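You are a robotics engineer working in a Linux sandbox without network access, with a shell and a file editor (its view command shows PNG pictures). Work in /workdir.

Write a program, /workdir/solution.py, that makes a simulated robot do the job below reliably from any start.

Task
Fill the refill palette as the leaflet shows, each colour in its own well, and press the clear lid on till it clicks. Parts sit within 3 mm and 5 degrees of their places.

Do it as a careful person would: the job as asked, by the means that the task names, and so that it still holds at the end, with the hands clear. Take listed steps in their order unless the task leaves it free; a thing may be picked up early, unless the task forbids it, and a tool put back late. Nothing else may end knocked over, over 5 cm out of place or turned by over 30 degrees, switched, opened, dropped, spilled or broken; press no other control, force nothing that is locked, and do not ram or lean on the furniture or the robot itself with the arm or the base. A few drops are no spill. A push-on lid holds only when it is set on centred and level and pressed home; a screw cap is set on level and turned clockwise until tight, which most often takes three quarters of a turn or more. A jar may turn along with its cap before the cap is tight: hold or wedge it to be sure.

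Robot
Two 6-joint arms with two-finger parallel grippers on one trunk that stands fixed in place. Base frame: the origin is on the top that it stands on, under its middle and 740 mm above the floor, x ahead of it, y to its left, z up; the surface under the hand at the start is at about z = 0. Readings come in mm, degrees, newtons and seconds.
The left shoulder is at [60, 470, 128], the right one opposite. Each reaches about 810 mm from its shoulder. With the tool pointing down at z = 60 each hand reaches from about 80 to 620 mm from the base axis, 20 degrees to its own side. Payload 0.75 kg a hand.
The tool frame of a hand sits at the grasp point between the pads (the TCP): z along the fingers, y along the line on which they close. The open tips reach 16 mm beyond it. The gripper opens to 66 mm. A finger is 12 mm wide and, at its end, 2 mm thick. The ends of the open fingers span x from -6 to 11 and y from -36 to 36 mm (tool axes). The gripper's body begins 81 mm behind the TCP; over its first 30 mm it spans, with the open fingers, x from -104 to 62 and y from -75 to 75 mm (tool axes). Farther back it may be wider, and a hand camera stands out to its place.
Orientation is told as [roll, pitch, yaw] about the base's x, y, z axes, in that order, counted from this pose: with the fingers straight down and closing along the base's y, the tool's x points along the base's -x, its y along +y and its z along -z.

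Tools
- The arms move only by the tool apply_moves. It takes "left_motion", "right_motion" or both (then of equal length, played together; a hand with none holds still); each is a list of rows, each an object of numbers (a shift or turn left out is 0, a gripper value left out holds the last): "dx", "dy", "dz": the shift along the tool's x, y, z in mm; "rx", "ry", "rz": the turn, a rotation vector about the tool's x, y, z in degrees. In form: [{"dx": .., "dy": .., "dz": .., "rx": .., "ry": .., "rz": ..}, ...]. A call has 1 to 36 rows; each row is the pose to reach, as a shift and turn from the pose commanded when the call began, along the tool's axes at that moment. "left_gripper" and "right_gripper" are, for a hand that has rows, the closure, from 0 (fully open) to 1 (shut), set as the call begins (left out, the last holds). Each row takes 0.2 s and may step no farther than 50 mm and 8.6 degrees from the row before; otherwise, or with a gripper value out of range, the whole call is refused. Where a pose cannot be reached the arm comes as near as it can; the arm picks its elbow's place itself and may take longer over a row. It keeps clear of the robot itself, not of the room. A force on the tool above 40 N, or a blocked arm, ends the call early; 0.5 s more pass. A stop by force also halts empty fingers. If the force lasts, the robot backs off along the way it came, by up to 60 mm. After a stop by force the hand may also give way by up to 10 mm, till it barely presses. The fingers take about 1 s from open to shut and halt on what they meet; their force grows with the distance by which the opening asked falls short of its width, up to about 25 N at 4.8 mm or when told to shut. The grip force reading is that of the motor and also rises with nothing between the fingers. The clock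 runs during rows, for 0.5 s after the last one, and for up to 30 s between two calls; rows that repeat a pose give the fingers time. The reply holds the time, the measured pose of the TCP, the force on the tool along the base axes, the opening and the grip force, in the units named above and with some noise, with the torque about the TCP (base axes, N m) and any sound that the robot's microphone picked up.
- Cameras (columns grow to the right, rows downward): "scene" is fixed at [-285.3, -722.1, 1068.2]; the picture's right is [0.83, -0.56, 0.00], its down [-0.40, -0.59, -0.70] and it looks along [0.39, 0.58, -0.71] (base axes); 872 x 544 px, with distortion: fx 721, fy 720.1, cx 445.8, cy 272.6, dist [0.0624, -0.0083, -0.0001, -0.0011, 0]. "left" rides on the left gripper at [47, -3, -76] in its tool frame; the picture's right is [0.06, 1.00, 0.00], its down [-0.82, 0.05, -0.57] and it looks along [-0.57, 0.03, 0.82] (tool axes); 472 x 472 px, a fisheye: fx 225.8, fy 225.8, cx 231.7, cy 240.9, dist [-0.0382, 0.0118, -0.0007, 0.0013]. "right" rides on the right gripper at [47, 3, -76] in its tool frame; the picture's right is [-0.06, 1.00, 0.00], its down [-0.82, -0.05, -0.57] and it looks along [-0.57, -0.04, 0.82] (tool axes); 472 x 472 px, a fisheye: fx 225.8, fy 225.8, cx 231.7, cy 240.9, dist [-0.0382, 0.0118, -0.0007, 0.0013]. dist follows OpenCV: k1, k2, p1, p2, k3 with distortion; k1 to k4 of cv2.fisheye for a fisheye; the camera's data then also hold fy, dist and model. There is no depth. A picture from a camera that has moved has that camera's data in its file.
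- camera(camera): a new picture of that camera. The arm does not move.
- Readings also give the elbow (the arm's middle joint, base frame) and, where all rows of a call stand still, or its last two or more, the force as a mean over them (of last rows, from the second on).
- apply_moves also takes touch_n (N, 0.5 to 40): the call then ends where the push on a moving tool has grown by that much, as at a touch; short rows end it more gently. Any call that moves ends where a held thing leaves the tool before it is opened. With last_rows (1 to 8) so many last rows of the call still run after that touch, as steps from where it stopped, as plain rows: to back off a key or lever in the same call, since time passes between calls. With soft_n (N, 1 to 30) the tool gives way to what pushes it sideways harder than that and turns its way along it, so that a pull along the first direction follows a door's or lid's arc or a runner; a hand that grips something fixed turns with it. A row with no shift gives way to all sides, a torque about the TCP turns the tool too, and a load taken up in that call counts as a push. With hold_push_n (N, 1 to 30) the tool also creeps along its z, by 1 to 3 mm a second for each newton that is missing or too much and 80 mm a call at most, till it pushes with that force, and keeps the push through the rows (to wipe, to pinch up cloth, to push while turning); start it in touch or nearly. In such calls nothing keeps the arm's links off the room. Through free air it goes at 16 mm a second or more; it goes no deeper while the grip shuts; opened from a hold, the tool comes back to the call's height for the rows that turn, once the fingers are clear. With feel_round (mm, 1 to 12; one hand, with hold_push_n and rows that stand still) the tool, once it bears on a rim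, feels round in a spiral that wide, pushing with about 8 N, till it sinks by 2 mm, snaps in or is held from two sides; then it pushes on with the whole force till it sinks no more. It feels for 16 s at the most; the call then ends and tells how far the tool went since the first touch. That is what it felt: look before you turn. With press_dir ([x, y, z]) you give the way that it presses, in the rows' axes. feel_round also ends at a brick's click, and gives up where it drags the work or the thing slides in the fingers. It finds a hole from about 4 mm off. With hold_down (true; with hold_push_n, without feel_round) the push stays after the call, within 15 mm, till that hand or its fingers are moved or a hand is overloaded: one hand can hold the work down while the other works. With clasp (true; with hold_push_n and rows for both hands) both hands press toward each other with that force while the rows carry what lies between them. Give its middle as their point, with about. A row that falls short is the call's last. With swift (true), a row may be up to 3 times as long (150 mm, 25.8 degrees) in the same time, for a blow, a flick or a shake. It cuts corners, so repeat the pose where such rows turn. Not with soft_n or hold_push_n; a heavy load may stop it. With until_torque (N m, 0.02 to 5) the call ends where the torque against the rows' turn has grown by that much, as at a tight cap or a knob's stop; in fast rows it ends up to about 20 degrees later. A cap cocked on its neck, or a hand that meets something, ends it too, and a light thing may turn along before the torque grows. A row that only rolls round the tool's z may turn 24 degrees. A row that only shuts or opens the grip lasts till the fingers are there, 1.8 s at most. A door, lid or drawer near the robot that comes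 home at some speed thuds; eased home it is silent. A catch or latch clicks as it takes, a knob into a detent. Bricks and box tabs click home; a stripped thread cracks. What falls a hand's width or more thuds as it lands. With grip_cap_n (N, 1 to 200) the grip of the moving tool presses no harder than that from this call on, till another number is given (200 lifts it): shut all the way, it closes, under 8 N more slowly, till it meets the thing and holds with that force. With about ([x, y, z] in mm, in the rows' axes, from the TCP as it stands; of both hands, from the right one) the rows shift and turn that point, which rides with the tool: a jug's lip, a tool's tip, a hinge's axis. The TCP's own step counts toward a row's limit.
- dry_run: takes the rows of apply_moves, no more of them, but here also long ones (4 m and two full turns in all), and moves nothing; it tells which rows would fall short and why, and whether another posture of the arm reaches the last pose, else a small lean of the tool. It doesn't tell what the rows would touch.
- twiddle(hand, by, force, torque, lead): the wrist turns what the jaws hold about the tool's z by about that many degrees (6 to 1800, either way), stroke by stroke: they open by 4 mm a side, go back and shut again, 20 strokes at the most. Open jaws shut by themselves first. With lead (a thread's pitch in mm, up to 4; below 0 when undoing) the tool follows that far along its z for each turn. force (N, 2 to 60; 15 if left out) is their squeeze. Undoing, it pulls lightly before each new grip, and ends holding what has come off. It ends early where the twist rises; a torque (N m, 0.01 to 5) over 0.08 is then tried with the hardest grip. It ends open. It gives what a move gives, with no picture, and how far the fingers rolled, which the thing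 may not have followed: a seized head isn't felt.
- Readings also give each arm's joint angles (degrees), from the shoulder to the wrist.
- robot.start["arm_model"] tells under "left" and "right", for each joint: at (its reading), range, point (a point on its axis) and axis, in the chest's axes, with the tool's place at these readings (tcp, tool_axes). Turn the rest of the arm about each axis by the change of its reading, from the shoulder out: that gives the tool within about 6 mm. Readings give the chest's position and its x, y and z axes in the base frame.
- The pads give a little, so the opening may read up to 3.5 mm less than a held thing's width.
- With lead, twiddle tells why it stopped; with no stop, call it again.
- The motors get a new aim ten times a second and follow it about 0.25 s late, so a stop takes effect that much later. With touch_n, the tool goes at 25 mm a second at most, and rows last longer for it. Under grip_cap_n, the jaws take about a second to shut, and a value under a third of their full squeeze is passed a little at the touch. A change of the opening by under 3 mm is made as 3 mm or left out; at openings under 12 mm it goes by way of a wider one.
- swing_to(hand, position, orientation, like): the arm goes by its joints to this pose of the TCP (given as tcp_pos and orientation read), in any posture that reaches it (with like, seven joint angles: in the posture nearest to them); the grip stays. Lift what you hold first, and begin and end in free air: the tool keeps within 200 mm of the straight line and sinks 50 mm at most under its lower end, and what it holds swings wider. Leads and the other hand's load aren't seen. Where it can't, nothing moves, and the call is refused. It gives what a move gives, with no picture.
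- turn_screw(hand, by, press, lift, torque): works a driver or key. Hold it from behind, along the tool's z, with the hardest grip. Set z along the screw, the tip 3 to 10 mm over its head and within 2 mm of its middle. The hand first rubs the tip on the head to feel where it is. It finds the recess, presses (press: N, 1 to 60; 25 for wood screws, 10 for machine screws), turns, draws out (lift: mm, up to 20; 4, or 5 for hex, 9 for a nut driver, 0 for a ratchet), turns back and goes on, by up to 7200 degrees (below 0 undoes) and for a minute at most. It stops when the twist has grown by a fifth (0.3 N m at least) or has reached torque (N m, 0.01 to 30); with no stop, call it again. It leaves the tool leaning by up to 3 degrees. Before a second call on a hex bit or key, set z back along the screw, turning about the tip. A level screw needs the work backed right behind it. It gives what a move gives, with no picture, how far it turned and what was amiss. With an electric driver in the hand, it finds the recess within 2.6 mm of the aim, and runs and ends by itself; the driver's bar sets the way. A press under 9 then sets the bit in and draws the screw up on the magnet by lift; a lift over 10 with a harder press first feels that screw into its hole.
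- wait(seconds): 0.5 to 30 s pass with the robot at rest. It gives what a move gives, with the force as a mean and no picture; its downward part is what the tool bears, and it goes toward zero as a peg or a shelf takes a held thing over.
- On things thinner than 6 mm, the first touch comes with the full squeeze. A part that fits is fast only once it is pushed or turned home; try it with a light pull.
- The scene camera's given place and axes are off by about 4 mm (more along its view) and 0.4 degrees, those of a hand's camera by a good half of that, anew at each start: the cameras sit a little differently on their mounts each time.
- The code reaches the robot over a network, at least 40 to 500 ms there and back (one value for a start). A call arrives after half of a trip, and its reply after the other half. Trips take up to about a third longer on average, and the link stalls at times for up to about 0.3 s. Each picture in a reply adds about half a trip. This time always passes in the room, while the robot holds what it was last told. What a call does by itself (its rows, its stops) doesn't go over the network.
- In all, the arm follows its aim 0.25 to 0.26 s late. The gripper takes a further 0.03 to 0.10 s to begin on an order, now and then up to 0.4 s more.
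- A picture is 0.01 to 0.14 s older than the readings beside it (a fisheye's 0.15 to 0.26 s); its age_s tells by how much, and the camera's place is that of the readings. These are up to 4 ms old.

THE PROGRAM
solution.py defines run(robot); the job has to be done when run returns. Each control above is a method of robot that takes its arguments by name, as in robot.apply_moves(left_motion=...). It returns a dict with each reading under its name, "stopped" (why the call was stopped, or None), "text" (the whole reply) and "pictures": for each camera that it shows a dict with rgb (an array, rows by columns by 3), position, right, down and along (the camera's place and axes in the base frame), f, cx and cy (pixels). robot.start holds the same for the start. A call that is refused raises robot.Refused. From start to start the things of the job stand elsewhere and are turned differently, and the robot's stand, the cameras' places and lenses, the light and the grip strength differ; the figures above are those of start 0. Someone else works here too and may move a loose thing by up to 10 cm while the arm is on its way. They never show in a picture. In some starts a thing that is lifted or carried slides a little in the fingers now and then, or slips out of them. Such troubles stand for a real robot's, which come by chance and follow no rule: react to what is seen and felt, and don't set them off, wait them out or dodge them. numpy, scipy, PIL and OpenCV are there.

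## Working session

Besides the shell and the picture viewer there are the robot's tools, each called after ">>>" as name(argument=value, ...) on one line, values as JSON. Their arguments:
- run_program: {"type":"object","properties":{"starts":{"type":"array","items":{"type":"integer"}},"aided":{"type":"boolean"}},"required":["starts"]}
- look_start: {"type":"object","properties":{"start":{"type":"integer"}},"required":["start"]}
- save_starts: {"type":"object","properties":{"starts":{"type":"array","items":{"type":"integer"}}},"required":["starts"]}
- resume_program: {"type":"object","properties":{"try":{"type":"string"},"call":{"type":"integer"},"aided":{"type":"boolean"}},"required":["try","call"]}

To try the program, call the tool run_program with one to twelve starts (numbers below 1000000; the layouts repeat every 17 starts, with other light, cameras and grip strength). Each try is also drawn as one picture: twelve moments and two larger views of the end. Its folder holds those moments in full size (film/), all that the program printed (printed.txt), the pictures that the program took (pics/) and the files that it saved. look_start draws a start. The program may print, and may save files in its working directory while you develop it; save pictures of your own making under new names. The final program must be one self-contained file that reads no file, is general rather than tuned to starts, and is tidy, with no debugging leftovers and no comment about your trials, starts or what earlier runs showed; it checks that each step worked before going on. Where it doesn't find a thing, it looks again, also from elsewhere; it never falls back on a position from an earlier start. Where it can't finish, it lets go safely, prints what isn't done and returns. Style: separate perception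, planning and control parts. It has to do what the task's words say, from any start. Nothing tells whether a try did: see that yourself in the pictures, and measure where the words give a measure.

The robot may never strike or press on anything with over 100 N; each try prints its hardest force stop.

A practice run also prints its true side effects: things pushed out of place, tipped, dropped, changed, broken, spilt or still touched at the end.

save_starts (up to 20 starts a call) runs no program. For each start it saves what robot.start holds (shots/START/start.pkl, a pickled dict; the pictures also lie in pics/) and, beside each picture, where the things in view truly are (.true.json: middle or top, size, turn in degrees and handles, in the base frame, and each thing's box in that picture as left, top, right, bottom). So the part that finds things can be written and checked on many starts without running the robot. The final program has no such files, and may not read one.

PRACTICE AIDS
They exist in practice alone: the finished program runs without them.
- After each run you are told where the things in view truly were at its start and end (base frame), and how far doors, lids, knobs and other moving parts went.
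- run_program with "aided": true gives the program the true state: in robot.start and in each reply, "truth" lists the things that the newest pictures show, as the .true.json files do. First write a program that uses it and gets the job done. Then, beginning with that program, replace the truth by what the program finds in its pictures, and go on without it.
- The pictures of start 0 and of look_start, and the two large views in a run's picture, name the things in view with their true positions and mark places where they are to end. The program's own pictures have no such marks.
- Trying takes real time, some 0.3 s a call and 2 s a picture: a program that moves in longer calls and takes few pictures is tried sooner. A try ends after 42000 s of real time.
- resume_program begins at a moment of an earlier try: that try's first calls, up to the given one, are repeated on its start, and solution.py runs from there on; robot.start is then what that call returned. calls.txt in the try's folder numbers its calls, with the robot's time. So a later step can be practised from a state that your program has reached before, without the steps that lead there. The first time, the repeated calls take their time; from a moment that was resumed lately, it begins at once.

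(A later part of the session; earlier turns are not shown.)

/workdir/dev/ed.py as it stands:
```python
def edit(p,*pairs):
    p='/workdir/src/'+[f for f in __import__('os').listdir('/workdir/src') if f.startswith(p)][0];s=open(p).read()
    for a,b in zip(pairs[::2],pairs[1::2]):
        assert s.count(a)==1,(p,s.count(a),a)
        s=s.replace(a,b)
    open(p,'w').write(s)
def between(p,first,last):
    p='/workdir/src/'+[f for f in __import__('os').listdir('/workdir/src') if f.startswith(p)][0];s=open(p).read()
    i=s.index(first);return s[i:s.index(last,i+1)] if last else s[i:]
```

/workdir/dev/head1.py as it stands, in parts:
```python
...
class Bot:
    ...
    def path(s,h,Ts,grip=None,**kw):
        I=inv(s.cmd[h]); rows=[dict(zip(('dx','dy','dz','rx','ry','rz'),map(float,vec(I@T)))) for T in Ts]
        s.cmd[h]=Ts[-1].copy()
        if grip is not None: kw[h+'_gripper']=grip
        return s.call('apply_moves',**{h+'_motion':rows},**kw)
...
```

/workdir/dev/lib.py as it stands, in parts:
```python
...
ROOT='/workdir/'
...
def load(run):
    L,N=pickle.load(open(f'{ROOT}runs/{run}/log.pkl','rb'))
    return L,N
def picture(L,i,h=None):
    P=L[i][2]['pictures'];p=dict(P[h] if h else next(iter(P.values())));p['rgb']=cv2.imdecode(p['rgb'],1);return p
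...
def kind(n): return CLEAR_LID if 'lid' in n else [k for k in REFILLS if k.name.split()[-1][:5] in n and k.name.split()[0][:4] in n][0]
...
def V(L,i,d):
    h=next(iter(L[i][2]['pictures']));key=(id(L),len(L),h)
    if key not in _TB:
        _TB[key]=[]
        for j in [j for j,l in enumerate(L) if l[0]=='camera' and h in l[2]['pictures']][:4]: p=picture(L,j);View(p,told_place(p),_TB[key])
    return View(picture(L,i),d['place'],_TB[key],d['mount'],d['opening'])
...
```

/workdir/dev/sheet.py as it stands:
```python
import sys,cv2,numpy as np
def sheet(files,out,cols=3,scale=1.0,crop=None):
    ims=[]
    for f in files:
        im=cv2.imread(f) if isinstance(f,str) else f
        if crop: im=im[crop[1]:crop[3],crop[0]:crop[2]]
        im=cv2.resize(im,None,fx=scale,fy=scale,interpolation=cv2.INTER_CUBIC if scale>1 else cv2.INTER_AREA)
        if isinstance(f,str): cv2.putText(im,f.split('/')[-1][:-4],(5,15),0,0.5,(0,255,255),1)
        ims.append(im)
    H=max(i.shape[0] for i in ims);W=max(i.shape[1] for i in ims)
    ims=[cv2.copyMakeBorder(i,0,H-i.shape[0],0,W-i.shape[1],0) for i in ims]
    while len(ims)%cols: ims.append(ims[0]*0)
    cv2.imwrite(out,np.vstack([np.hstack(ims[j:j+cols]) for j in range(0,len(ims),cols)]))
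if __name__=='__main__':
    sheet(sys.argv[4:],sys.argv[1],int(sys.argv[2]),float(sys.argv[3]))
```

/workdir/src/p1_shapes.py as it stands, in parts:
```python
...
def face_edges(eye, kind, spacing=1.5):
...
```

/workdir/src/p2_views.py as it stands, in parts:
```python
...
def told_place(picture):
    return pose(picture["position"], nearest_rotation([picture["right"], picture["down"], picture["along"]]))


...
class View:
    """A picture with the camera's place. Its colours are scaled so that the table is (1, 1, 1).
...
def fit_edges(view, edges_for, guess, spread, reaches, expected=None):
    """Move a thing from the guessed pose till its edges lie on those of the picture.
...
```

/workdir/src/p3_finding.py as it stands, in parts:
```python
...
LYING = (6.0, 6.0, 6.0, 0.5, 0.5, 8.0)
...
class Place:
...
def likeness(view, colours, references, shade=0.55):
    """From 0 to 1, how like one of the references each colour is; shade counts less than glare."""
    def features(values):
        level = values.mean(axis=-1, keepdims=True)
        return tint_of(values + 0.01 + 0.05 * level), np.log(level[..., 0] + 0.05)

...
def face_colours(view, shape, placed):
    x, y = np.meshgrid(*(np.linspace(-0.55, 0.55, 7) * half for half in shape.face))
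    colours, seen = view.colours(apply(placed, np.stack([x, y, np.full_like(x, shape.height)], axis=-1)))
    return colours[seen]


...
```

```bash
cd /workdir && cat src/p7_job.py
```

```text
# ======================================================================================
# The job
# ======================================================================================

WORK_AREA = ((20.0, 440.0), (-400.0, 480.0))
LEAFLET_AREA = ((330.0, 560.0), (-150.0, 260.0))
SHARED_AREA = ((80.0, 400.0), (-130.0, 130.0))
ATTEMPTS = 7
HOVER_HEIGHT = 16.0        # of the fingertips over their place on the part
SIGHT_HEIGHT = 27.0        # of a carried part over its seat
MOST_RISE = 0.7            # of a refill in the fingers, where it slides down or sideways
NUDGES = ((0.0, 0.0), (0.0, 0.0), (0.7, 0.7), (-0.7, -0.7), (0.7, -0.7), (-0.7, 0.7))
PRESS_FORCES = (6.0, 12.0, 17.0, 22.0, 27.0, 32.0, 37.0)


class Unfinished(Exception):
    """Something can't be done, however often it is tried."""


class Worker:
    """Both arms, one at work while the other is parked, and the search for the things."""

    def __init__(self, robot):
        self.robot = robot
        self.scene = Scene()
        self.arm, self.idle_arm = Arm(robot, "right"), Arm(robot, "left")
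        self.load = None

    def move(self, goal, opening=None):
        step = 42.0 if self.load is None else 30.0
        self.arm.travel(*route(self.arm, self.scene, goal, self.load), step=step, opening=opening)

    def park(self):
        if not is_near(self.arm.tool, parked(self.arm), 30.0, 10.0):
            self.move(parked(self.arm))

    def use(self, arm):
        if arm is not self.arm:
            self.park()
            self.arm, self.idle_arm = arm, self.arm

    def overview(self):
        self.park()
        picture = self.robot.camera(camera="scene")["pictures"]["scene"]
        return View(picture, told_place(picture), [])

    def views_from(self, poses_for):
        """Pictures from these poses of the arm at work and then, unless it holds something, of the other."""
        for arm in (self.arm, self.idle_arm) if self.load is None else (self.arm,):
            for tool in poses_for(arm, self.scene):
                self.use(arm)
                self.move(tool)
                yield arm.look()

    def survey(self):
        """Note roughly where everything lies."""
        scene, view = self.scene, self.overview()
        palette = search_palette(view, WORK_AREA, scene.contents(), ON_TABLE)
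        scene.palette = None if palette is None else levelled(palette.pose, 0.0)
        self.study_leaflet(view)
        lid = search_part(view, CLEAR_LID, WORK_AREA, Place(LID_REST, scene.beside_palette))
        scene.lid.pose = None if lid is None else levelled(at_height(view, LID, lid.pose, LID_REST), LID_REST)
        for part in scene.refills:
            matches = part_matches(view, part.kind, WORK_AREA, TRAY_FLOOR / 2, 6)
            part.pose = next((guess for score, guess in matches
                              if score > 0.3 and scene.in_the_open(guess) and not scene.taken(guess, part)), None)

    def study_leaflet(self, view):
        """Give each refill its well, if the view shows which that is."""
        leaflet = search_leaflet(view, LEAFLET_AREA)
        if leaflet is not None:
            self.scene.leaflet = leaflet.pose
            wells = dict(zip(read_leaflet(view, leaflet.pose) or (), WELLS))
            for part in self.scene.refills:
                part.well = wells.get(part.kind)

    def wanted(self):
        """The refills that the leaflet shows, in the order of their wells."""
        return [part for well in WELLS for part in self.scene.refills if part.well is well]

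    def read_leaflet(self):
        for _ in range(2):
            views = self.views_from(reading_views)
            while not self.wanted() and (view := next(views, None)) is not None:
                self.study_leaflet(view)
        if not self.wanted():
            raise Unfinished("the leaflet can't be read")

    def find_palette(self):
        for view in self.views_from(lookouts):
            fit = search_palette(view, about(view.eye, 260.0), self.scene.contents(), ANYHOW)
            if fit is not None:
                self.scene.palette = levelled(fit.pose, 0.0)
                return
        raise Unfinished("the palette can't be found")

    def calibrate(self, arm):
        """Learn where this arm's camera and fingers truly are, by looking at the palette."""
        scene, camera_found = self.scene, False
        for _ in range(3):
            if scene.palette is None:
                self.find_palette()
            self.use(arm)
            anchor = scene.palette
            for tool in palette_views(arm, scene):
                self.move(tool, FULL_OPENING)
                camera_found = camera_found or arm.find_camera()
                fit = search_palette(arm.look(), about(scene.palette[:3, 3], 230.0), scene.contents(), ANYHOW)
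                if fit is not None:
                    scene.palette = arm.calibration.add(arm.joints, fit, anchor)
            if len(arm.calibration.sightings) >= 3:
                return
            scene.palette = None
        raise Unfinished(f"the {arm.hand} hand's camera doesn't show the palette well")

    def sight_palette(self, view, but=None):
        fit = follow_palette(view, self.scene.palette, self.scene.contents(but))
        if fit is not None:
            self.scene.palette = fit.pose
        return fit is not None

    def spot(self, view, part, area):
        """The part's pose in the area; None if it doesn't show."""
        for place in self.scene.resting_places(part):
            fit = search_part(view, part.kind, area, place)
            if fit is not None:
                return likely_pose(view, part.kind.shape, fit.pose, place.floor)
        return None

    def spot_neighbours(self, view, part):
        area, place = about(part.pose[:3, 3], 85.0), Place(TRAY_FLOOR, self.scene.in_the_open, VERY_PLAIN)
        for other in self.scene.refills:
            fit = search_part(view, other.kind, area, place) if other is not part and other.seat is None else None
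            if fit is not None:
                other.pose = likely_pose(view, other.kind.shape, fit.pose, place.floor)

    def hints(self, part):
        """Places where the part may lie: where it was last seen, then where a search from elsewhere finds it."""
        if part.pose is not None:
            yield part.pose
            self.move(lookout_over(self.arm, self.scene, self.arm.tool[:3, 3], yaw_of(self.arm.tool)))
            view = self.arm.look()
            yield self.spot(view, part, about(view.eye, 220.0))
        for view in self.views_from(lookouts):
            yield self.spot(view, part, about(view.eye, 220.0))
        for score, guess in part_matches(self.overview(), part.kind, WORK_AREA, TRAY_FLOOR, 3):
            yield guess if score > 0.2 else None

    def locate(self, part):
        """Bring a hand's camera straight over the part. Gives the place from which it was seen."""
        for hint in self.hints(part):
            for _ in range(3):
                part.pose = hint
                plan = None if hint is None else plan_taking((self.arm, self.idle_arm), self.scene, part)
                if plan is None:
                    break
                arm, held, placed = plan
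                self.use(arm)
                self.move(look_pose(placed @ invert(held)), part.kind.shape.grip_width + 2 * APPROACH_GAP)
                view = arm.look()
                hint = self.spot(view, part, about(placed[:3, 3], 140.0))
                if hint is not None and is_near(hint, placed, 22.0, 360.0):
                    part.pose = hint
                    self.spot_neighbours(view, part)
                    return view.eye
        part.pose = None
        raise Unfinished(f"the {part.kind.name} can't be found within reach")


class Job(Worker):
    """Taking the parts and putting them in place."""

    def holding(self, even_askew=False):
        width = self.load.part.kind.shape.grip_width
        return width - 4.0 < self.arm.opening < (np.hypot(width, 12.0) - 1.0 if even_askew else width + 1.5)

    def pick_up(self, part):
        first_eye, arm, shape = self.locate(part), self.arm, part.kind.shape
        plan = plan_taking((arm,), self.scene, part)
        if plan is None:
            raise Setback("it lies out of this arm's reach")
        _, held, placed = plan
        self.move(raised(placed @ invert(held), HOVER_HEIGHT))
        view = arm.look()
        fit = track_part(view, part.kind, placed, LYING, (9, 6, 4, 2, 2))
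        if fit is None:
            raise Setback("it no longer lies where it was seen")
        part.pose = resting_pose(view, shape, fit.pose, first_eye, placed, self.scene.in_the_open(placed))
        grasp = part.pose @ invert(held)
        arm.travel(raised(grasp, 4.0))
        arm.settle(grasp, FINGERTIP, 1.2, 2.0, 4.0)
        depth = apply(grasp, FINGERTIP)[2]
        lowest = arm.sink(FINGERTIP, depth, 0.8)
        if lowest > depth + 2.5:
            part.blocked += (yaw_of(grasp),)
            raise Setback("the fingers don't get down beside it")
        if lowest < depth - 1.5:
            arm.rock(FINGERTIP, depth - lowest)
        base = apply(invert(arm.tool), part.pose[:3, 3]) * (1, 0, 1)
        self.load = Load(part, pose(base, held[:3, :3]), base)
        part.origins += (part.pose,)
        arm.grip(0.0)
        if not self.holding() or not self.sight_load(arm.look(), arm.height_of(self.load.base)):
            raise Setback("the fingers didn't close on it")
        arm.travel(raised(arm.tool, CARRY_HEIGHT))

    def sight_load(self, view, height=None):
        """Measure how the part sits in the fingers, which centre it; of the longest parts, the twist too."""
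        load, tool, shape = self.load, self.arm.tool, self.load.part.kind.shape
        expected = tool @ load.held
        fit = track_held(view, load.part.kind, expected)
        if fit is None:
            return False
        seen = nearest_alike(fit.pose, expected, shape)
        height = height_after_slide(view, shape, seen, expected) if height is None else height
        if shape is not LID:
            height = min(height, self.arm.height_of(load.first_base) + MOST_RISE)
        seen = at_height(view, shape, seen, height)
        twist = yaw_of(invert(expected) @ seen) if shape in (LID, BRUSH) else 0.0
        load.held = pose(apply(invert(tool), seen[:3, 3]) * (1, 0, 1), load.held[:3, :3] @ turn((0.0, 0.0, twist)))
        return True

    def sight_both(self, height=None):
        """Measure the carried part, at this height if that is known, and the palette below it in one picture."""
        if not self.holding():
            raise Setback("it slipped out of the fingers")
        view, shape = self.arm.look(), self.load.part.kind.shape
        self.sight_load(view, height)
        if shape is not LID:
            view = view.without(apply(self.arm.tool @ self.load.held, outline(shape)))
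        if not self.sight_palette(view):
            self.find_palette()

    def line_up(self, nudge):
        """Come to rest with the part just over its well. Gives its pose when seated; None if out of reach."""
        arm, load, shape = self.arm, self.load, self.load.part.kind.shape
        twist = min(5.0, 22.0 / shape.half[0]) if shape.period else 5.0
        seat = last_goal = None
        for _ in range(9):
            target = None if seat is None else self.scene.palette @ pose((*nudge, 0.0)) @ seat
            if target is None or not is_near(arm.tool @ load.held, target, 6.0, 6.0):
                seat, last_goal = plan_placing(arm, self.scene, load.part, load.held), None
                if seat is None:
                    return None
                self.move(raised(self.scene.palette @ seat @ invert(load.held), SIGHT_HEIGHT))
            else:
                goal = target @ invert(load.held)
                if arm.tool[2, 3] > goal[2, 3] + shape.seat_depth + 9.0:
                    arm.travel(raised(goal, shape.seat_depth + 6.0))
                arm.settle(raised(goal, shape.seat_depth - 0.3), load.base, 0.5, twist, 6.0)
                if shape is LID or (last_goal is not None and is_near(goal, last_goal, 1.5, 3 * twist)):
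                    return target
                last_goal = goal
            self.sight_both()
        raise Setback("it can't be lined up with its place")

    def lower_refill(self, target):
        """Whether the refill went into its well. If it stands on the rim, that tells how deep it hangs."""
        arm, base = self.arm, self.load.base
        rim = target[2, 3] + self.load.part.kind.shape.seat_depth
        lowest = arm.sink(base, rim - 3.5, 1.3)
        if lowest < rim - 1.7:
            arm.sink(base, target[2, 3] - 0.5, 1.0)
            return True
        self.sight_both(rim + arm.height_of(base) - lowest)
        return False

    def press_lid(self, target):
        """Whether the lid went over the palette's rim and is fast."""
        arm, seat = self.arm, target[2, 3]
        arm.clicked = False
        if arm.sink(self.load.base, seat + 1.0, 1.5) < seat + LID.seat_depth - 1.0 or arm.clicked:
            arm.press(PRESS_FORCES)
            if arm.clicked or self.lid_holds():
                self.scene.lid.seat = well_pose(LID_WELL)
        return self.scene.lid.seat is not None

    def lid_holds(self):
        """Lift the lid a little. If the palette comes with it, it is fast, and is set down again."""
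        arm, scene, pressed = self.arm, self.scene, self.arm.tool
        arm.travel(raised(pressed, 14.0))
        view, carried = arm.look(), arm.tool @ invert(pressed) @ scene.palette
        fit = best_palette(track_palette(view, guess, scene.contents(), LYING) for guess in (scene.palette, carried))
        if fit is None or fit.pose[2, 3] < carried[2, 3] / 2:
            return False
        arm.sink(self.load.base, apply(pressed, self.load.base)[2], 0.8)
        return True

    def release(self):
        load, arm = self.load, self.arm
        load.part.pose = arm.tool @ load.held
        load.part.pose = levelled(load.part.pose, load.part.pose[2, 3])
        arm.grip(load.part.kind.shape.grip_width + 2 * RELEASE_GAP)
        self.load = None
        arm.travel(raised(arm.tool, HOVER_HEIGHT + 4.0))

    def set_down(self, spot):
        tool = spot @ invert(self.load.held)
        self.move(raised(tool, 9.0))
        self.arm.sink(self.load.base, spot[2, 3] - 1.0, 0.8)
        self.release()

    def hand_over(self):
        """Set the load down where the other arm can take it."""
        arm = self.arm
        for x in (190.0, 320.0):
            self.move(lookout_over(arm, self.scene, (x, 0.0), 0.0))
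            spot = plan_handover(arm, self.idle_arm, self.scene, self.load, bare_table(arm.look(), SHARED_AREA))
            if spot is not None:
                self.set_down(spot)
                return
        raise Setback("its place is out of reach and there is no room to hand it over")

    def check_seated(self, part):
        """Look at a refill that was just let go from two sides, to see that it lies flat in its well."""
        arm, shape, sights = self.arm, part.kind.shape, []
        for tool in (None, view_from_above(arm, self.scene, part)):
            if tool is not None:
                self.move(tool, FULL_OPENING)
            view = arm.look()
            fit = track_part(view, part.kind, part.pose, LYING) if self.sight_palette(view, part.well) else None
            if fit is None:
                raise Setback("it doesn't show in its well")
            sights.append((apply(invert(self.scene.palette), view.eye), invert(self.scene.palette) @ fit.pose))
        seen = crossing(sights, shape)
        seat = nearest_alike(well_pose(part.well), seen, shape)
        if not is_near(levelled(seen, 0.0), seat, 2.8, 4.5) or seen[2, 3] > seat[2, 3] + shape.seat_depth / 2 + 0.5:
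            raise Setback("it doesn't lie flat in its well")
        part.seat = levelled(seen, seat[2, 3])

    def put_in_place(self, part):
        """One attempt. Gives whether the part is in place, as it isn't when it had to be handed over."""
        self.pick_up(part)
        for nudge in NUDGES:
            target = self.line_up(nudge)
            if target is None:
                self.hand_over()
                return False
            if self.press_lid(target) if part is self.scene.lid else self.lower_refill(target):
                self.release()
                if part is not self.scene.lid:
                    self.check_seated(part)
                return True
        raise Setback("it doesn't go in")

    def recover(self):
        """Get the hand clear, with whatever it still holds put back."""
        self.arm.take_up()
        if self.load is not None and self.load.part.seat is None and self.holding(even_askew=True):
            self.set_down(plan_putting_back(self.arm, self.scene, self.load))
        elif self.load is not None:
            self.release()

    def retry(self, what, step):
        """Repeat a step till it gives anything but False."""
        reason = None
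        self.arm.caution = self.idle_arm.caution = 0.0
        for _ in range(ATTEMPTS):
            try:
                if reason is not None:
                    self.recover()
                    reason = None
                if step() is not False:
                    return
            except (Setback, self.robot.Refused) as setback:
                reason = setback
                print(f"Setback with {what}: {reason}.")
        raise Unfinished(f"{what} took too many attempts")

    def check_all(self):
        """Forget the seats of refills that no longer show in them, though the lid doesn't cover them."""
        missing = [part for part in self.wanted()
                   if part.seat is not None and not self.scene.on_lid(self.scene.palette @ part.seat, 25.0)]
        for tool in palette_views(self.arm, self.scene):
            self.move(tool)
            view = self.arm.look()
            if self.sight_palette(view):
                missing = [part for part in missing if not shows_at(view, part.kind, self.scene.palette @ part.seat)]
            if not missing:
                break
        for part in missing:
            part.pose, part.seat = self.scene.palette @ part.seat, None

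    def clear_away(self):
        self.recover()
        self.park()

    def prepare(self):
        self.idle_arm.take_up()
        self.arm.take_up()
        self.use(self.idle_arm)
        self.survey()
        for arm in (self.idle_arm, self.arm):
            if len(arm.calibration.sightings) < 3:
                self.calibrate(arm)
        self.read_leaflet()
        if self.scene.lid.pose is None:
            self.locate(self.scene.lid)

    def fill(self):
        """Put in all the refills that can be put in. Gives what stood in the way of the others."""
        troubles = {}
        for _ in range(3):
            for part in self.wanted():
                if part.seat is None and part not in troubles:
                    try:
                        self.retry(f"the {part.kind.name}", lambda: self.put_in_place(part))
                    except Unfinished as trouble:
                        troubles[part] = str(trouble)
                        self.retry("letting go", self.recover)
            self.retry("the check of the wells", self.check_all)
            if all(part.seat is not None or part in troubles for part in self.wanted()):
                break
        return [troubles.get(part, f"the {part.kind.name} doesn't stay in its well")
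                for part in self.wanted() if part.seat is None]

    def finish(self):
        """One attempt at the lid, once the wells are seen to be filled."""
        if self.scene.lid.seat is not None:
            return True
        troubles = self.fill()
        if troubles:
            raise Unfinished("; ".join(troubles) + "; so the lid is left off")
        return self.put_in_place(self.scene.lid)

    def do(self):
        self.retry("the first look round", self.prepare)
        self.retry("the lid", self.finish)


def run(robot):
    job = Job(robot)
    try:
        job.do()
        print("The palette is filled and its lid is on.")
    except Unfinished as trouble:
        print(f"Not done: {trouble}.")
    try:
        job.retry("clearing the hands away", job.clear_away)
    except Unfinished as trouble:
        print(f"Not done: {trouble}.")
```

```bash
cd /workdir && cat dev/lib.py dev/z3.py dev/zm.py dev/ov.py dev/wrap.py dev/build.sh; ls dev; ls runs | sed 's/_start.*//' | sort | uniq -c | tail -15; ls shots | wc -l; nproc; df -h /workdir | tail -1
```

```text
"""Loads the program's parts (without the job) for offline work."""
import glob,pickle,json,sys,os
import numpy as np, cv2
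np.set_printoptions(precision=2,suppress=True,linewidth=200)
ROOT='/workdir/'
for f in sorted(glob.glob(ROOT+'src/p*.py')): exec(compile(open(f).read(),f,'exec'))
from sheet import sheet
def tool_read(rep,h): return pose(rep[h+'_tcp_pos'],Rotation.from_euler('xyz',rep[h+'_orientation'],degrees=True).as_matrix()@TOOL_DOWN)
def show(view,g=0.7,k=200): return (np.clip(view.image*np.array([1.18,1,.76])*k/255*0.8,0,1)**g*255).astype(np.uint8)[...,::-1].copy()
def dots(im,px,col=(0,255,0),z=1,o=(0,0),r=1):
    for a in px:
        if np.all(np.abs(a)<5000): cv2.circle(im,tuple(int(x) for x in ((a-o+.5)*z-.5)*16),int(16*r),col,-1,cv2.LINE_AA,4)
def shots(s): return pickle.load(open(f'{ROOT}shots/{s}/start.pkl','rb'))
def truths(s):
    T={}
    for c in ('scene','left','right'):
        for t in json.load(open(f'{ROOT}shots/{s}/pics/000_{c}.true.json'))['things']: T[t['name']]=t
    return T
def load(run):
    L,N=pickle.load(open(f'{ROOT}runs/{run}/log.pkl','rb'))
    return L,N
def picture(L,i,h=None):
    P=L[i][2]['pictures'];p=dict(P[h] if h else next(iter(P.values())));p['rgb']=cv2.imdecode(p['rgb'],1);return p
def tru(rep,name):
    for t in rep['truth']:
        if name in t['name']: return t
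def overlay(v,T,model,z=1,crop=None):
    im=show(v)
    if z!=1: im=cv2.resize(im,None,fx=z,fy=z,interpolation=cv2.INTER_CUBIC)
    P=[]
    for e in model:
        e=e.moved(T);f,a,iv,g=find_edges(v,e,2);px=v.project(e.points);ok=g&(np.abs(((px-f)*a).sum(1))<.7)
        dots(im,px[ok],(0,255,0),z);dots(im,px[iv&~ok],(0,0,255),z);P.append(px)
    if crop:
        c=(np.vstack(P).mean(0)*z).astype(int);r=int(crop*z);im=cv2.copyMakeBorder(im,r,r,r,r,0)[max(c[1],0):max(c[1],0)+2*r,max(c[0],0):max(c[0],0)+2*r]
    return im
def kind(n): return CLEAR_LID if 'lid' in n else [k for k in REFILLS if k.name.split()[-1][:5] in n and k.name.split()[0][:4] in n][0]
_TB={}
def V(L,i,d):
    h=next(iter(L[i][2]['pictures']));key=(id(L),len(L),h)
    if key not in _TB:
        _TB[key]=[]
        for j in [j for j,l in enumerate(L) if l[0]=='camera' and h in l[2]['pictures']][:4]: p=picture(L,j);View(p,told_place(p),_TB[key])
    return View(picture(L,i),d['place'],_TB[key],d['mount'],d['opening'])
def SV(p): return View(p,told_place(p),[])
def part_overlay(v,k,T,z=3,crop=70): return overlay(v,T,lid_edges() if k.shape is LID else face_edges(apply(invert(T),v.eye),k),z,crop)
import sys;sys.path.insert(0,'/workdir/dev')
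from lib import *
L,N=load('030_start5102')
for i,t,d in N:
    if t=='look' and d['hand']=='left' and i<48:
        v=V(L,i,d);k=kind('cream eyeshadow');T=flat_pose(141,303)
        c=face_colours(v,k.shape,T)
        print(i,'table',(255/v.brightest).round(0),'own',v._table_colour().round(2) if 0 else '', 'pan',np.median(c,axis=0) if len(c) else None,'like %.2f'%likeness(v,c,k.colours).mean() if len(c) else '',[(round(s,2),g[:2,3].round()) for s,g in part_matches(v,k,about((141,303),60),4,2)])
"""zm.py run:call ...: zoom on the tracked part, raw and with each fit."""
import sys;sys.path.insert(0,'/workdir/dev')
from lib import *
ims=[];C={}
opt=dict(a[1:].split('=') for a in sys.argv[1:] if a[0]=='-');z=int(opt.get('z',4));r=int(opt.get('c',42));n=int(opt.get('n',4))
for a in [a for a in sys.argv[1:] if a[0]!='-']:
    run,c=a.split(':');c=int(c)
    if run not in C: C[run]=load(run)
    L,N=C[run];d=[d for i,t,d in N if i==c and t=='look'][0];v=V(L,c,d)
    tp=[d for i,t,d in N if i==c and t=='track_part' and d['fit'] and opt.get('p','') in d['part']];k=kind(tp[0]['part'])
    ctr=v.project(apply(tp[0]['fit']['pose'],(0,0,k.shape.height))).astype(int)
    raw=cv2.copyMakeBorder(picture(L,c)['rgb'][...,::-1],r,r,r,r,0)[ctr[1]:ctr[1]+2*r,ctr[0]:ctr[0]+2*r]
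    im=cv2.resize((np.clip(raw/255.*float(opt.get('g',1.2)),0,1)**.8*255).astype(np.uint8),None,fx=z,fy=z,interpolation=cv2.INTER_CUBIC)
    if 'raw' not in opt:
      for d,col in zip([d for d in tp if d['part']==tp[0]['part']],((0,255,0),(0,0,255),(255,255,0))):
        T=d['fit']['pose'];dots(im,np.vstack([v.project(e.moved(T).points) for e in face_edges(apply(invert(T),v.eye),k,3)]),col,z,ctr-r,r=1)
    cv2.putText(im,a[4:],(5,15),0,.5,(0,255,255),1);ims.append(im)
ims+=[np.zeros_like(ims[0])]*(-len(ims)%n)
cv2.imwrite('/tmp/a.png',np.vstack([np.hstack(ims[i:i+n]) for i in range(0,len(ims),n)]))
"""ov.py run call...: the part fits of these pictures, drawn."""
import sys;sys.path.insert(0,'/workdir/dev')
from lib import *
L,N=load(sys.argv[1]);ims=[]
opt=dict(a[1:].split('=') for a in sys.argv[2:] if a[0]=='-');z=int(opt.get('z',3));crop=int(opt.get('c',75))
for c in [int(a) for a in sys.argv[2:] if a[0]!='-']:
    d=[d for i,t,d in N if i==c and t=='look'][0];v=V(L,c,d)
    tp=[d for i,t,d in N if i==c and t=='track_part'];fp=[d for i,t,d in N if i==c and t=='follow_palette' and d['fit']]
    if 'pal' in opt and fp:
        T=fp[-1]['fit']['pose'];im=overlay(v,T,palette_edges(apply(invert(T),v.eye),WELLS,[]),z,None)
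    elif tp and 'raw' not in opt:
        good=[d for d in tp if d['fit']];d=good[0] if good else tp[0]
        im=part_overlay(v,kind(d['part']),d['fit']['pose'] if d['fit'] else d['guess'],z,crop)
    else: im=cv2.resize(show(v),None,fx=z,fy=z,interpolation=cv2.INTER_CUBIC)
    cv2.putText(im,str(c),(5,20),0,.6,(0,255,255),2);ims.append(im)
n=int(opt.get('n',3));h=max(i.shape[0] for i in ims);w=max(i.shape[1] for i in ims)
ims=[cv2.copyMakeBorder(i,0,h-i.shape[0],0,w-i.shape[1],0) for i in ims];ims+=[np.zeros_like(ims[0])]*(-len(ims)%n)
cv2.imwrite('/tmp/a.png',np.vstack([np.hstack(ims[i:i+n]) for i in range(0,len(ims),n)]))

# ---- practice logging (not part of the final program)
import pickle as _pickle, traceback as _tb, time as _time
_LOG=[];_NOTES=[]
import dataclasses as _dc
def _plain(x):
    if _dc.is_dataclass(x): return {f.name:_plain(getattr(x,f.name)) for f in _dc.fields(x)}
    if isinstance(x,(list,tuple)): return [_plain(y) for y in x]
    if isinstance(x,dict): return {k:_plain(y) for k,y in x.items()}
    if isinstance(x,np.ndarray): return x.copy()
    return x if isinstance(x,(int,float,str,bool,type(None),np.generic)) else type(x).__name__
def note(kind,**kw): _NOTES.append((len(_LOG)-1,kind,_plain(kw)))
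class _Spy:
    def __init__(s,r):
        s._r=r;s.start=r.start;s.Refused=r.Refused;s._rec('start',{},r.start)
    def _rec(s,name,kw,rep):
        rep=dict(rep)
        if rep.get('pictures'):
            for p in rep['pictures'].values(): p['call']=len(_LOG)
            rep['pictures']={k:{a:(cv2.imencode('.png',b)[1] if a=='rgb' else b) for a,b in p.items()} for k,p in rep['pictures'].items()}
        _LOG.append((name,kw,rep))
    def __getattr__(s,name):
        def call(**kw):
            rep=getattr(s._r,name)(**kw);s._rec(name,kw,rep);return rep
        return call
def _spy_fn(name,summary):
    f=globals()[name]
    def g(*a,**k):
        r=f(*a,**k);note(name,**summary(r,*a,**k));return r
    globals()[name]=g
def _spy_m(cls,name,summary,before=False):
    f=getattr(cls,name)
    def g(self,*a,**k):
        if before: note(name,**summary(None,self,*a,**k));return f(self,*a,**k)
        n=len(_LOG);r=f(self,*a,**k);note(name,calls=len(_LOG)-n,**summary(r,self,*a,**k));return r
    setattr(cls,name,g)
_spy_fn('track_part',lambda r,v,k,g,*a:dict(part=k.name,guess=g,fit=r))
_spy_fn('search_part',lambda r,v,k,area,place:dict(part=k.name,area=area,floor=place.floor,fit=r))
_spy_fn('follow_palette',lambda r,v,last,c,*a:dict(last=last,fit=r,seated=[(s.name,p) for s,p in c[1]]))
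_spy_fn('crossing',lambda r,s,sh:dict(pose=r))
_spy_fn('resting_pose',lambda r,v,sh,seen,e,first,*a:dict(pose=r,first=first,seen=seen))
_spy_m(Arm,'look',lambda r,s:dict(hand=s.hand,place=r.place,mount=s.mount,opening=s.opening,tool=s.tool))
_spy_m(Arm,'sink',lambda r,s,p,h,w:dict(left=r-h,height=h,at=apply(s.tool,p)))
_spy_m(Arm,'settle',lambda r,s,*a:dict())
_spy_m(Arm,'press',lambda r,s,*a:dict(click=s.clicked,tool=s.tool))
_spy_m(Arm,'find_camera',lambda r,s:dict(ok=r))
_spy_m(Job,'calibrate',lambda r,s,a:dict(hand=a.hand,off=a.calibration.offsets,lift=a.calibration.lift,n=len(a.calibration.sightings),pal=s.scene.palette))
_spy_m(Job,'survey',lambda r,s:dict(pal=s.scene.palette,lid=s.scene.lid.pose,leaflet=s.scene.leaflet,hints={p.kind.name:p.pose for p in s.scene.refills},read=len(s.wanted())))
_spy_m(Job,'put_in_place',lambda r,s,p:dict(part=p.kind.name),True)
_spy_m(Job,'pick_up',lambda r,s,p:dict(part=p.kind.name,hand=s.arm.hand,held=s.load.held,opening=s.arm.opening))
_spy_m(Job,'line_up',lambda r,s,n:dict(target=r,held=s.load.held))
_spy_m(Job,'check_seated',lambda r,s,p:dict(seat=p.seat,well=well_pose(p.well)))
_spy_m(Job,'recover',lambda r,s:dict(),True)
_spy_m(Job,'hand_over',lambda r,s:dict(),True)
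_run=run
def run(robot):
    t=_time.time()
    try: _run(_Spy(robot))
    except Exception: print(_tb.format_exc()[-1500:])
    finally:
        _pickle.dump((_LOG,_NOTES),open('log.pkl','wb'))
        print('calls',len(_LOG),'pics',sum(l[0]=='camera' for l in _LOG),'real',int(_time.time()-t),'cpu',int(_time.process_time()))
def truth(rep,name):
    for t in rep['truth']:
        if name in t['name']: return t
#!/bin/bash
# build.sh [extra files...]: practice build; build.sh final: the plain program
cd /workdir
if [ "$1" = final ]; then python3 - <<'P'
import glob
open('solution.py','w').write('\n\n\n'.join(open(f).read().strip('\n') for f in sorted(glob.glob('src/p*.py')))+'\n')
P
else for f in src/p*.py "$@" dev/wrap.py; do cat $f; echo; echo; done > solution.py; fi
python3 -c "import ast;ast.parse(open('solution.py').read())"; wc -l solution.py
base0.py
base1.py
build.sh
cam0.py
ctl0.py
ed.py
head1.py
inject.py
j1.py
j2.py
j3.py
j4.py
j5.py
kin0.py
lib.py
nd.py
ov.py
plot.py
raw.py
sheet.py
sm.py
t1.py
t10.py
t2.pkl
t2.py
t3.py
t4.py
t5.py
t6.py
t7.py
t8.py
t9.py
th.py
tr.py
u1.py
u2.pkl
u2.py
u3.py
u4.py
u5.py
u6.py
u7.py
u8.py
v1.py
v2.py
v3.py
v4.py
v5.py
v6.py
v7.py
v8.py
v9.py
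w1.py
w2.py
w3.py
wrap.py
x1.py
x10.py
x11.py
x2.py
x3.py
x4.py
x5.py
x6.py
x7.py
x8.py
x9.py
y1.py
y10.py
y11.py
y12.py
y13.py
y2.py
y3.py
y4.py
y5.py
y6.py
y7.py
y8.py
y9.py
z1.py
z10.py
z11.py
z12.py
z13.py
z14.py
z15.py
z16.py
z17.py
z2.py
z3.py
z4.py
z5.py
z6.py
z7.py
z8.py
z9.py
zm.py
      8 016
      1 017
      1 018
      1 019
     10 020
     12 021
     10 022
      6 023
      6 024
      5 025
     12 026
     12 027
      6 028
     12 029
      1 030
17
2
/dev/vda        252G  9.5G   72G  12% /
```

```bash
cd /workdir && dev/build.sh final && python3 dev/z3.py | head -30 && python3 dev/sm.py 030_start5102 230 285 | cut -c1-220 | head -60
```

```text
1932 solution.py
18 table [250. 214. 170.] own  pan None  []
20 table [249. 213. 168.] own  pan None  []
22 table [249. 212. 166.] own  pan None  []
24 table [249. 213. 168.] own  pan None  []
26 table [250. 214. 170.] own  pan [0.87 0.89 0.95] like 0.24 [(0.21, array([141., 300.]))]
28 table [254. 220. 174.] own  pan [0.94 0.95 1.02] like 0.23 [(0.22, array([141., 300.]))]
30 table [250. 214. 170.] own  pan [1.02 1.04 1.11] like 0.30 [(0.28, array([140., 298.]))]
32 table [253. 218. 174.] own  pan None  []
34 table [255. 220. 176.] own  pan None  []
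36 table [256. 221. 176.] own  pan [1.   1.15 1.4 ] like 0.85 [(0.69, array([141., 294.])), (0.19, array([141., 282.]))]
38 table [255. 220. 176.] own  pan [1.   1.07 1.14] like 0.48 [(0.49, array([140., 300.])), (0.14, array([129., 306.]))]
40 table [255. 219. 174.] own  pan [0.66 0.65 0.67] like 0.06 []
42 table [255. 220. 176.] own  pan [0.93 0.95 1.01] like 0.21 [(0.2, array([144., 302.]))]
 231     0 crossing (59.3 35.7 8.0 y90.5 t0.1)
 231     0 check_seated off [ 0.25 -0.34  0.  ] yaw 0.5
 231     0 put_in_place {'part': 'orange blusher'}
 235     0 crossing (341.3 323.5 4.7 y-95.3 t0.1)
 237   474 settle calls 1
 238   476 sink left -0.3 at [340.96 323.01   9.86] calls 1
 240     0 recover {}
 245   487 sink left 1.4 at [338.27 326.66   4.58] calls 3
 247   490 put_in_place {'part': 'orange blusher'}
 251     0 recover {}
 252   498 put_in_place {'part': 'orange blusher'}
 256     0 crossing (338.3 326.9 4.1 y-95.7 t0.1)
 258   507 settle calls 1
 259   508 sink left -0.5 at [338.23 327.     9.52] calls 1
 261     0 recover {}
 266   519 sink left 1.4 at [337.93 325.87   4.58] calls 3
 268   524 put_in_place {'part': 'orange blusher'}
 272     0 recover {}
 273   531 put_in_place {'part': 'orange blusher'}
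 277     0 recover {}
 278   538 put_in_place {'part': 'orange blusher'}
```

```bash
cd /workdir && cat > /tmp/r.py <<'E'
import sys;sys.path.insert(0,'/workdir/dev')
from lib import *
L,N=load('030_start5102')
looks=[(i,d['hand']) for i,t,d in N if t=='look']
print(looks[:30], [l for l in looks if 230<l[0]<285])
ims=[picture(L,i)['rgb'][...,::-1] for i,h in looks if h=='left' and i in (26,28,236,238,240,251,261,272)]
ims=ims[:6];ims+=[np.zeros_like(ims[0])]*(-len(ims)%3)
cv2.imwrite('/tmp/a.png',np.vstack([np.hstack(ims[i:i+3]) for i in range(0,len(ims),3)]))
E
python3 /tmp/r.py
```

```text
[(8, 'right'), (10, 'right'), (12, 'right'), (14, 'right'), (18, 'left'), (20, 'left'), (22, 'left'), (24, 'left'), (26, 'left'), (28, 'left'), (30, 'left'), (32, 'left'), (34, 'left'), (36, 'left'), (38, 'left'), (40, 'left'), (42, 'left'), (45, 'right'), (47, 'right'), (49, 'right'), (51, 'right'), (53, 'right'), (55, 'right'), (59, 'left'), (61, 'left'), (65, 'right'), (69, 'left'), (71, 'left'), (76, 'left'), (79, 'left')] [(231, 'left'), (233, 'left'), (235, 'left'), (240, 'left'), (249, 'left'), (251, 'left'), (254, 'left'), (256, 'left'), (261, 'left'), (270, 'left'), (272, 'left'), (275, 'left'), (277, 'left'), (280, 'left'), (282, 'left'), (284, 'left')]
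```

View /tmp/a.png

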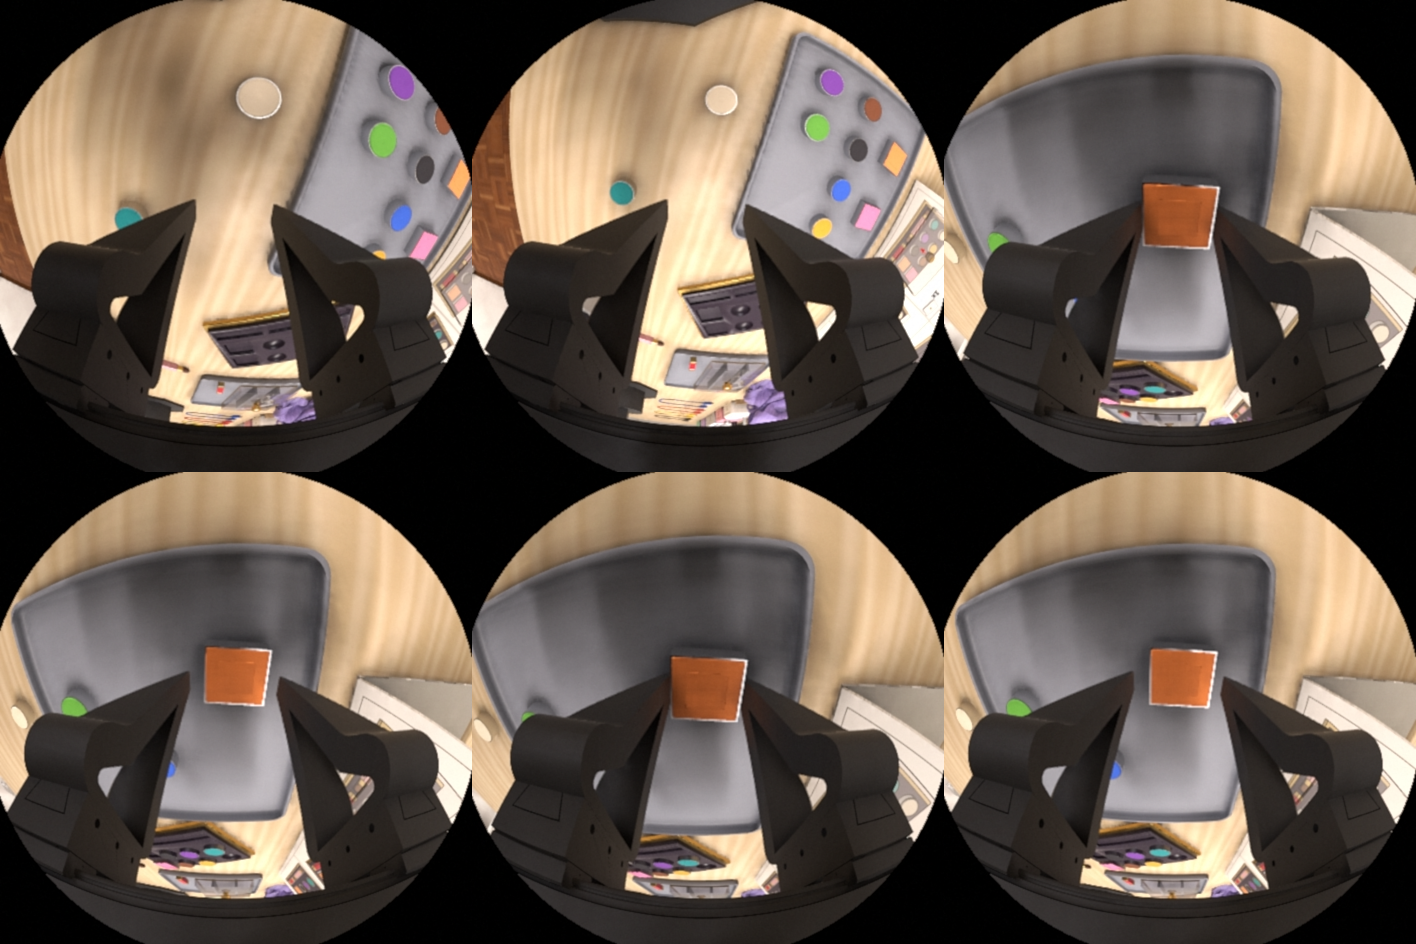

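```bash
cd /workdir && cat > /tmp/r.py <<'E'
import sys;sys.path.insert(0,'/workdir/dev')
from lib import *
L,N=load('030_start5102')
looks={i:d for i,t,d in N if t=='look'}
for i,t,d in N:
    if t=='track_part' and 'orange' in d['part'] and 230<i<285 and i in looks:
        v=V(L,i,looks[i]);k=kind(d['part'])
        fit=fit_edges(v,lambda e:face_edges(e,k),d['guess'],LYING,(9,6,4,2,2))
        c=face_colours(v,k.shape,fit.pose)
        if len(c)<10: continue
        a=likeness(v,c,k.colours,shade=1.5).mean();b=v.brightest;v.brightest=np.full(3,9.)
        print(i,d['fit'] is not None,'sup %.2f'%fit.support,np.median(c,0),'clip %.2f'%a,'noclip %.2f'%likeness(v,c,k.colours,shade=1.5).mean(),b)
E
python3 /tmp/r.py | awk '!s[$1]++'; grep -n "brightest" src/*.py
```

```text
233 True sup 1.00 [0.83 0.51 0.32] clip 0.35 noclip 0.91 [1.02 1.19 1.5 ]
235 True sup 0.99 [0.74 0.44 0.28] clip 0.20 noclip 0.84 [1.   1.14 1.44]
240 False sup 0.90 [0.63 0.36 0.22] clip 0.09 noclip 0.70 [0.98 1.1  1.38]
249 True sup 1.00 [0.85 0.51 0.32] clip 0.13 noclip 0.84 [0.98 1.1  1.38]
251 False sup 0.96 [0.7  0.41 0.26] clip 0.11 noclip 0.78 [0.98 1.1  1.38]
254 True sup 1.00 [0.9  0.54 0.34] clip 0.14 noclip 0.85 [0.98 1.1  1.38]
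256 True sup 0.99 [0.8  0.47 0.3 ] clip 0.13 noclip 0.82 [0.98 1.1  1.38]
261 False sup 0.86 [0.6  0.34 0.21] clip 0.08 noclip 0.67 [0.98 1.1  1.38]
270 True sup 1.00 [0.89 0.52 0.33] clip 0.14 noclip 0.84 [0.98 1.1  1.38]
272 False sup 0.97 [0.7  0.41 0.26] clip 0.11 noclip 0.77 [0.99 1.1  1.38]
275 True sup 1.00 [0.89 0.53 0.33] clip 0.15 noclip 0.84 [0.98 1.1  1.38]
277 False sup 0.96 [0.72 0.42 0.27] clip 0.11 noclip 0.78 [0.98 1.1  1.38]
280 True sup 0.97 [0.81 0.48 0.3 ] clip 0.15 noclip 0.83 [0.98 1.1  1.39]
282 True sup 0.97 [0.94 0.57 0.36] clip 0.22 noclip 0.93 [0.98 1.11 1.38]
284 True sup 0.99 [0.88 0.52 0.33] clip 0.16 noclip 0.86 [0.98 1.1  1.38]
src/p2_views.py:83:        self.brightest = 255.0 / np.median(tables, axis=0)
src/p3_finding.py:80:        own_tint, own_level = features(np.minimum(reference, view.brightest))
```

```bash
cd /workdir && python3 - <<'E'
import sys;sys.path.insert(0,'dev')
from ed import edit
edit('p3','''    """From 0 to 1, how like one of the references each colour is; shade counts less than glare."""
''','''    """From 0 to 1, how like one of the references each colour is; shade counts less than glare.

    In full light a colour may be more than the camera can show, while in shade it shows as it is.
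    """
''','''    for reference in references:
        own_tint, own_level = features(np.minimum(reference, view.brightest))
''','''    for reference in np.unique(np.vstack([references, np.minimum(references, view.brightest)]), axis=0):
        own_tint, own_level = features(reference)
''')
E
python3 dev/z3.py | tail -9
cat > dev/z18.py <<'E'
"""Exposure of each camera in the logged runs."""
import sys;sys.path.insert(0,'/workdir/dev')
from lib import *
for r in sorted(os.listdir(ROOT+'runs')):
    if r[:3] in ('026','027','030') and os.path.exists(f'{ROOT}runs/{r}/log.pkl'):
        L,N=load(r);o=[]
        for h in ('left','right','scene'):
            T=[]
            for j in [j for j,l in enumerate(L) if l[0]=='camera' and h in l[2]['pictures']][:10]: p=picture(L,j);View(p,told_place(p),T)
            o.append(np.median(T,0).round().astype(int))
        print(r,*o)
E
python3 dev/z18.py
```

```text
26 table [250. 214. 170.] own  pan [0.87 0.89 0.95] like 0.70 [(0.58, array([140., 302.])), (0.14, array([153., 252.]))]
28 table [254. 220. 174.] own  pan [0.94 0.95 1.02] like 0.70 [(0.53, array([140., 302.])), (0.16, array([138., 290.]))]
30 table [250. 214. 170.] own  pan [1.02 1.04 1.11] like 0.84 [(0.77, array([140., 298.])), (0.14, array([141., 310.]))]
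32 table [253. 218. 174.] own  pan None  []
34 table [255. 220. 176.] own  pan None  []
36 table [256. 221. 176.] own  pan [1.   1.15 1.4 ] like 0.85 [(0.47, array([141., 291.])), (0.24, array([159., 254.]))]
38 table [255. 220. 176.] own  pan [1.   1.07 1.14] like 0.82 [(0.61, array([140., 302.])), (0.19, array([140., 290.]))]
40 table [255. 219. 174.] own  pan [0.66 0.65 0.67] like 0.24 [(0.26, array([140., 300.])), (0.17, array([129., 250.]))]
42 table [255. 220. 176.] own  pan [0.93 0.95 1.01] like 0.69 [(0.64, array([144., 302.])), (0.13, array([132., 302.]))]
026_start204 [217 175 135] [235 201 157] [236 196 154]
026_start205 [222 182 136] [239 194 146] [231 187 141]
026_start206 [192 158 117] [193 159 113] [210 180 135]
026_start207 [192 161 123] [184 152 111] [186 158 123]
026_start208 [215 174 126] [172 144 107] [198 163 122]
026_start209 [198 164 119] [208 167 120] [191 160 120]
026_start210 [220 181 135] [206 168 126] [194 171 135]
026_start211 [196 159 113] [175 151 110] [197 165 122]
026_start212 [189 164 129] [207 175 137] [198 165 126]
026_start213 [232 196 149] [219 179 134] [233 199 158]
026_start214 [245 205 161] [233 193 149] [209 174 138]
026_start215 [186 167 136] [193 167 137] [186 162 137]
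027_start1000 [210 177 135] [187 152 114] [185 154 121]
027_start216 [245 215 167] [186 157 118] [181 163 129]
027_start217 [193 154 115] [203 163 119] [173 146 112]
027_start218 [221 173 127] [201 173 135] [222 193 151]
027_start219 [231 186 145] [182 155 125] [199 167 133]
027_start220 [198 162 119] [186 155 121] [200 164 123]
027_start318 [193 164 127] [176 153 120] [196 155 116]
027_start319 [214 171 121] [192 157 111] [215 180 133]
027_start320 [177 150 111] [168 139 103] [192 146 104]
027_start321 [200 168 125] [198 162 121] [211 176 137]
027_start322 [205 171 126] [211 181 138] [220 181 135]
027_start77777 [195 165 127] [184 152 114] [206 175 134]
030_start5102 [256 221 177] [230 194 151] [229 195 155]
```

>>> save_starts(starts=[6000,6001,6002,6003,6004,6005,6006,6007,6008,6009,6010,6011,6012,6013,6014,6015,6016,6017,6018,6019])

```text
shots/6000: start.pkl, pics/000_scene.true.json, pics/000_right.true.json, pics/000_left.true.json
shots/6001: start.pkl, pics/000_scene.true.json, pics/000_right.true.json, pics/000_left.true.json
shots/6002: start.pkl, pics/000_scene.true.json, pics/000_right.true.json, pics/000_left.true.json
shots/6003: start.pkl, pics/000_scene.true.json, pics/000_right.true.json, pics/000_left.true.json
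shots/6004: start.pkl, pics/000_scene.true.json, pics/000_right.true.json, pics/000_left.true.json
shots/6005: start.pkl, pics/000_scene.true.json, pics/000_right.true.json, pics/000_left.true.json
shots/6006: start.pkl, pics/000_scene.true.json, pics/000_right.true.json, pics/000_left.true.json
shots/6007: start.pkl, pics/000_scene.true.json, pics/000_right.true.json, pics/000_left.true.json
shots/6008: start.pkl, pics/000_scene.true.json, pics/000_right.true.json, pics/000_left.true.json
shots/6009: start.pkl, pics/000_scene.true.json, pics/000_right.true.json, pics/000_left.true.json
shots/6010: start.pkl, pics/000_scene.true.json, pics/000_right.true.json, pics/000_left.true.json
shots/6011: start.pkl, pics/000_scene.true.json, pics/000_right.true.json, pics/000_left.true.json
shots/6012: start.pkl, pics/000_scene.true.json, pics/000_right.true.json, pics/000_left.true.json
shots/6013: start.pkl, pics/000_scene.true.json, pics/000_right.true.json, pics/000_left.true.json
shots/6014: start.pkl, pics/000_scene.true.json, pics/000_right.true.json, pics/000_left.true.json
shots/6015: start.pkl, pics/000_scene.true.json, pics/000_right.true.json, pics/000_left.true.json
shots/6016: start.pkl, pics/000_scene.true.json, pics/000_right.true.json, pics/000_left.true.json
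shots/6017: start.pkl, pics/000_scene.true.json, pics/000_right.true.json, pics/000_left.true.json
shots/6018: start.pkl, pics/000_scene.true.json, pics/000_right.true.json, pics/000_left.true.json
shots/6019: start.pkl, pics/000_scene.true.json, pics/000_right.true.json, pics/000_left.true.json
```

>>> save_starts(starts=[6020,6021,6022,6023,6024,6025,6026,6027,6028,6029,6030,6031,6032,6033,6034,6035,6036,6037,6038,6039])

```text
shots/6020: start.pkl, pics/000_scene.true.json, pics/000_right.true.json, pics/000_left.true.json
shots/6021: start.pkl, pics/000_scene.true.json, pics/000_right.true.json, pics/000_left.true.json
shots/6022: start.pkl, pics/000_scene.true.json, pics/000_right.true.json, pics/000_left.true.json
shots/6023: start.pkl, pics/000_scene.true.json, pics/000_right.true.json, pics/000_left.true.json
shots/6024: start.pkl, pics/000_scene.true.json, pics/000_right.true.json, pics/000_left.true.json
shots/6025: start.pkl, pics/000_scene.true.json, pics/000_right.true.json, pics/000_left.true.json
shots/6026: start.pkl, pics/000_scene.true.json, pics/000_right.true.json, pics/000_left.true.json
shots/6027: start.pkl, pics/000_scene.true.json, pics/000_right.true.json, pics/000_left.true.json
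shots/6028: start.pkl, pics/000_scene.true.json, pics/000_right.true.json, pics/000_left.true.json
shots/6029: start.pkl, pics/000_scene.true.json, pics/000_right.true.json, pics/000_left.true.json
shots/6030: start.pkl, pics/000_scene.true.json, pics/000_right.true.json, pics/000_left.true.json
shots/6031: start.pkl, pics/000_scene.true.json, pics/000_right.true.json, pics/000_left.true.json
shots/6032: start.pkl, pics/000_scene.true.json, pics/000_right.true.json, pics/000_left.true.json
shots/6033: start.pkl, pics/000_scene.true.json, pics/000_right.true.json, pics/000_left.true.json
shots/6034: start.pkl, pics/000_scene.true.json, pics/000_right.true.json, pics/000_left.true.json
shots/6035: start.pkl, pics/000_scene.true.json, pics/000_right.true.json, pics/000_left.true.json
shots/6036: start.pkl, pics/000_scene.true.json, pics/000_right.true.json, pics/000_left.true.json
shots/6037: start.pkl, pics/000_scene.true.json, pics/000_right.true.json, pics/000_left.true.json
shots/6038: start.pkl, pics/000_scene.true.json, pics/000_right.true.json, pics/000_left.true.json
shots/6039: start.pkl, pics/000_scene.true.json, pics/000_right.true.json, pics/000_left.true.json
```

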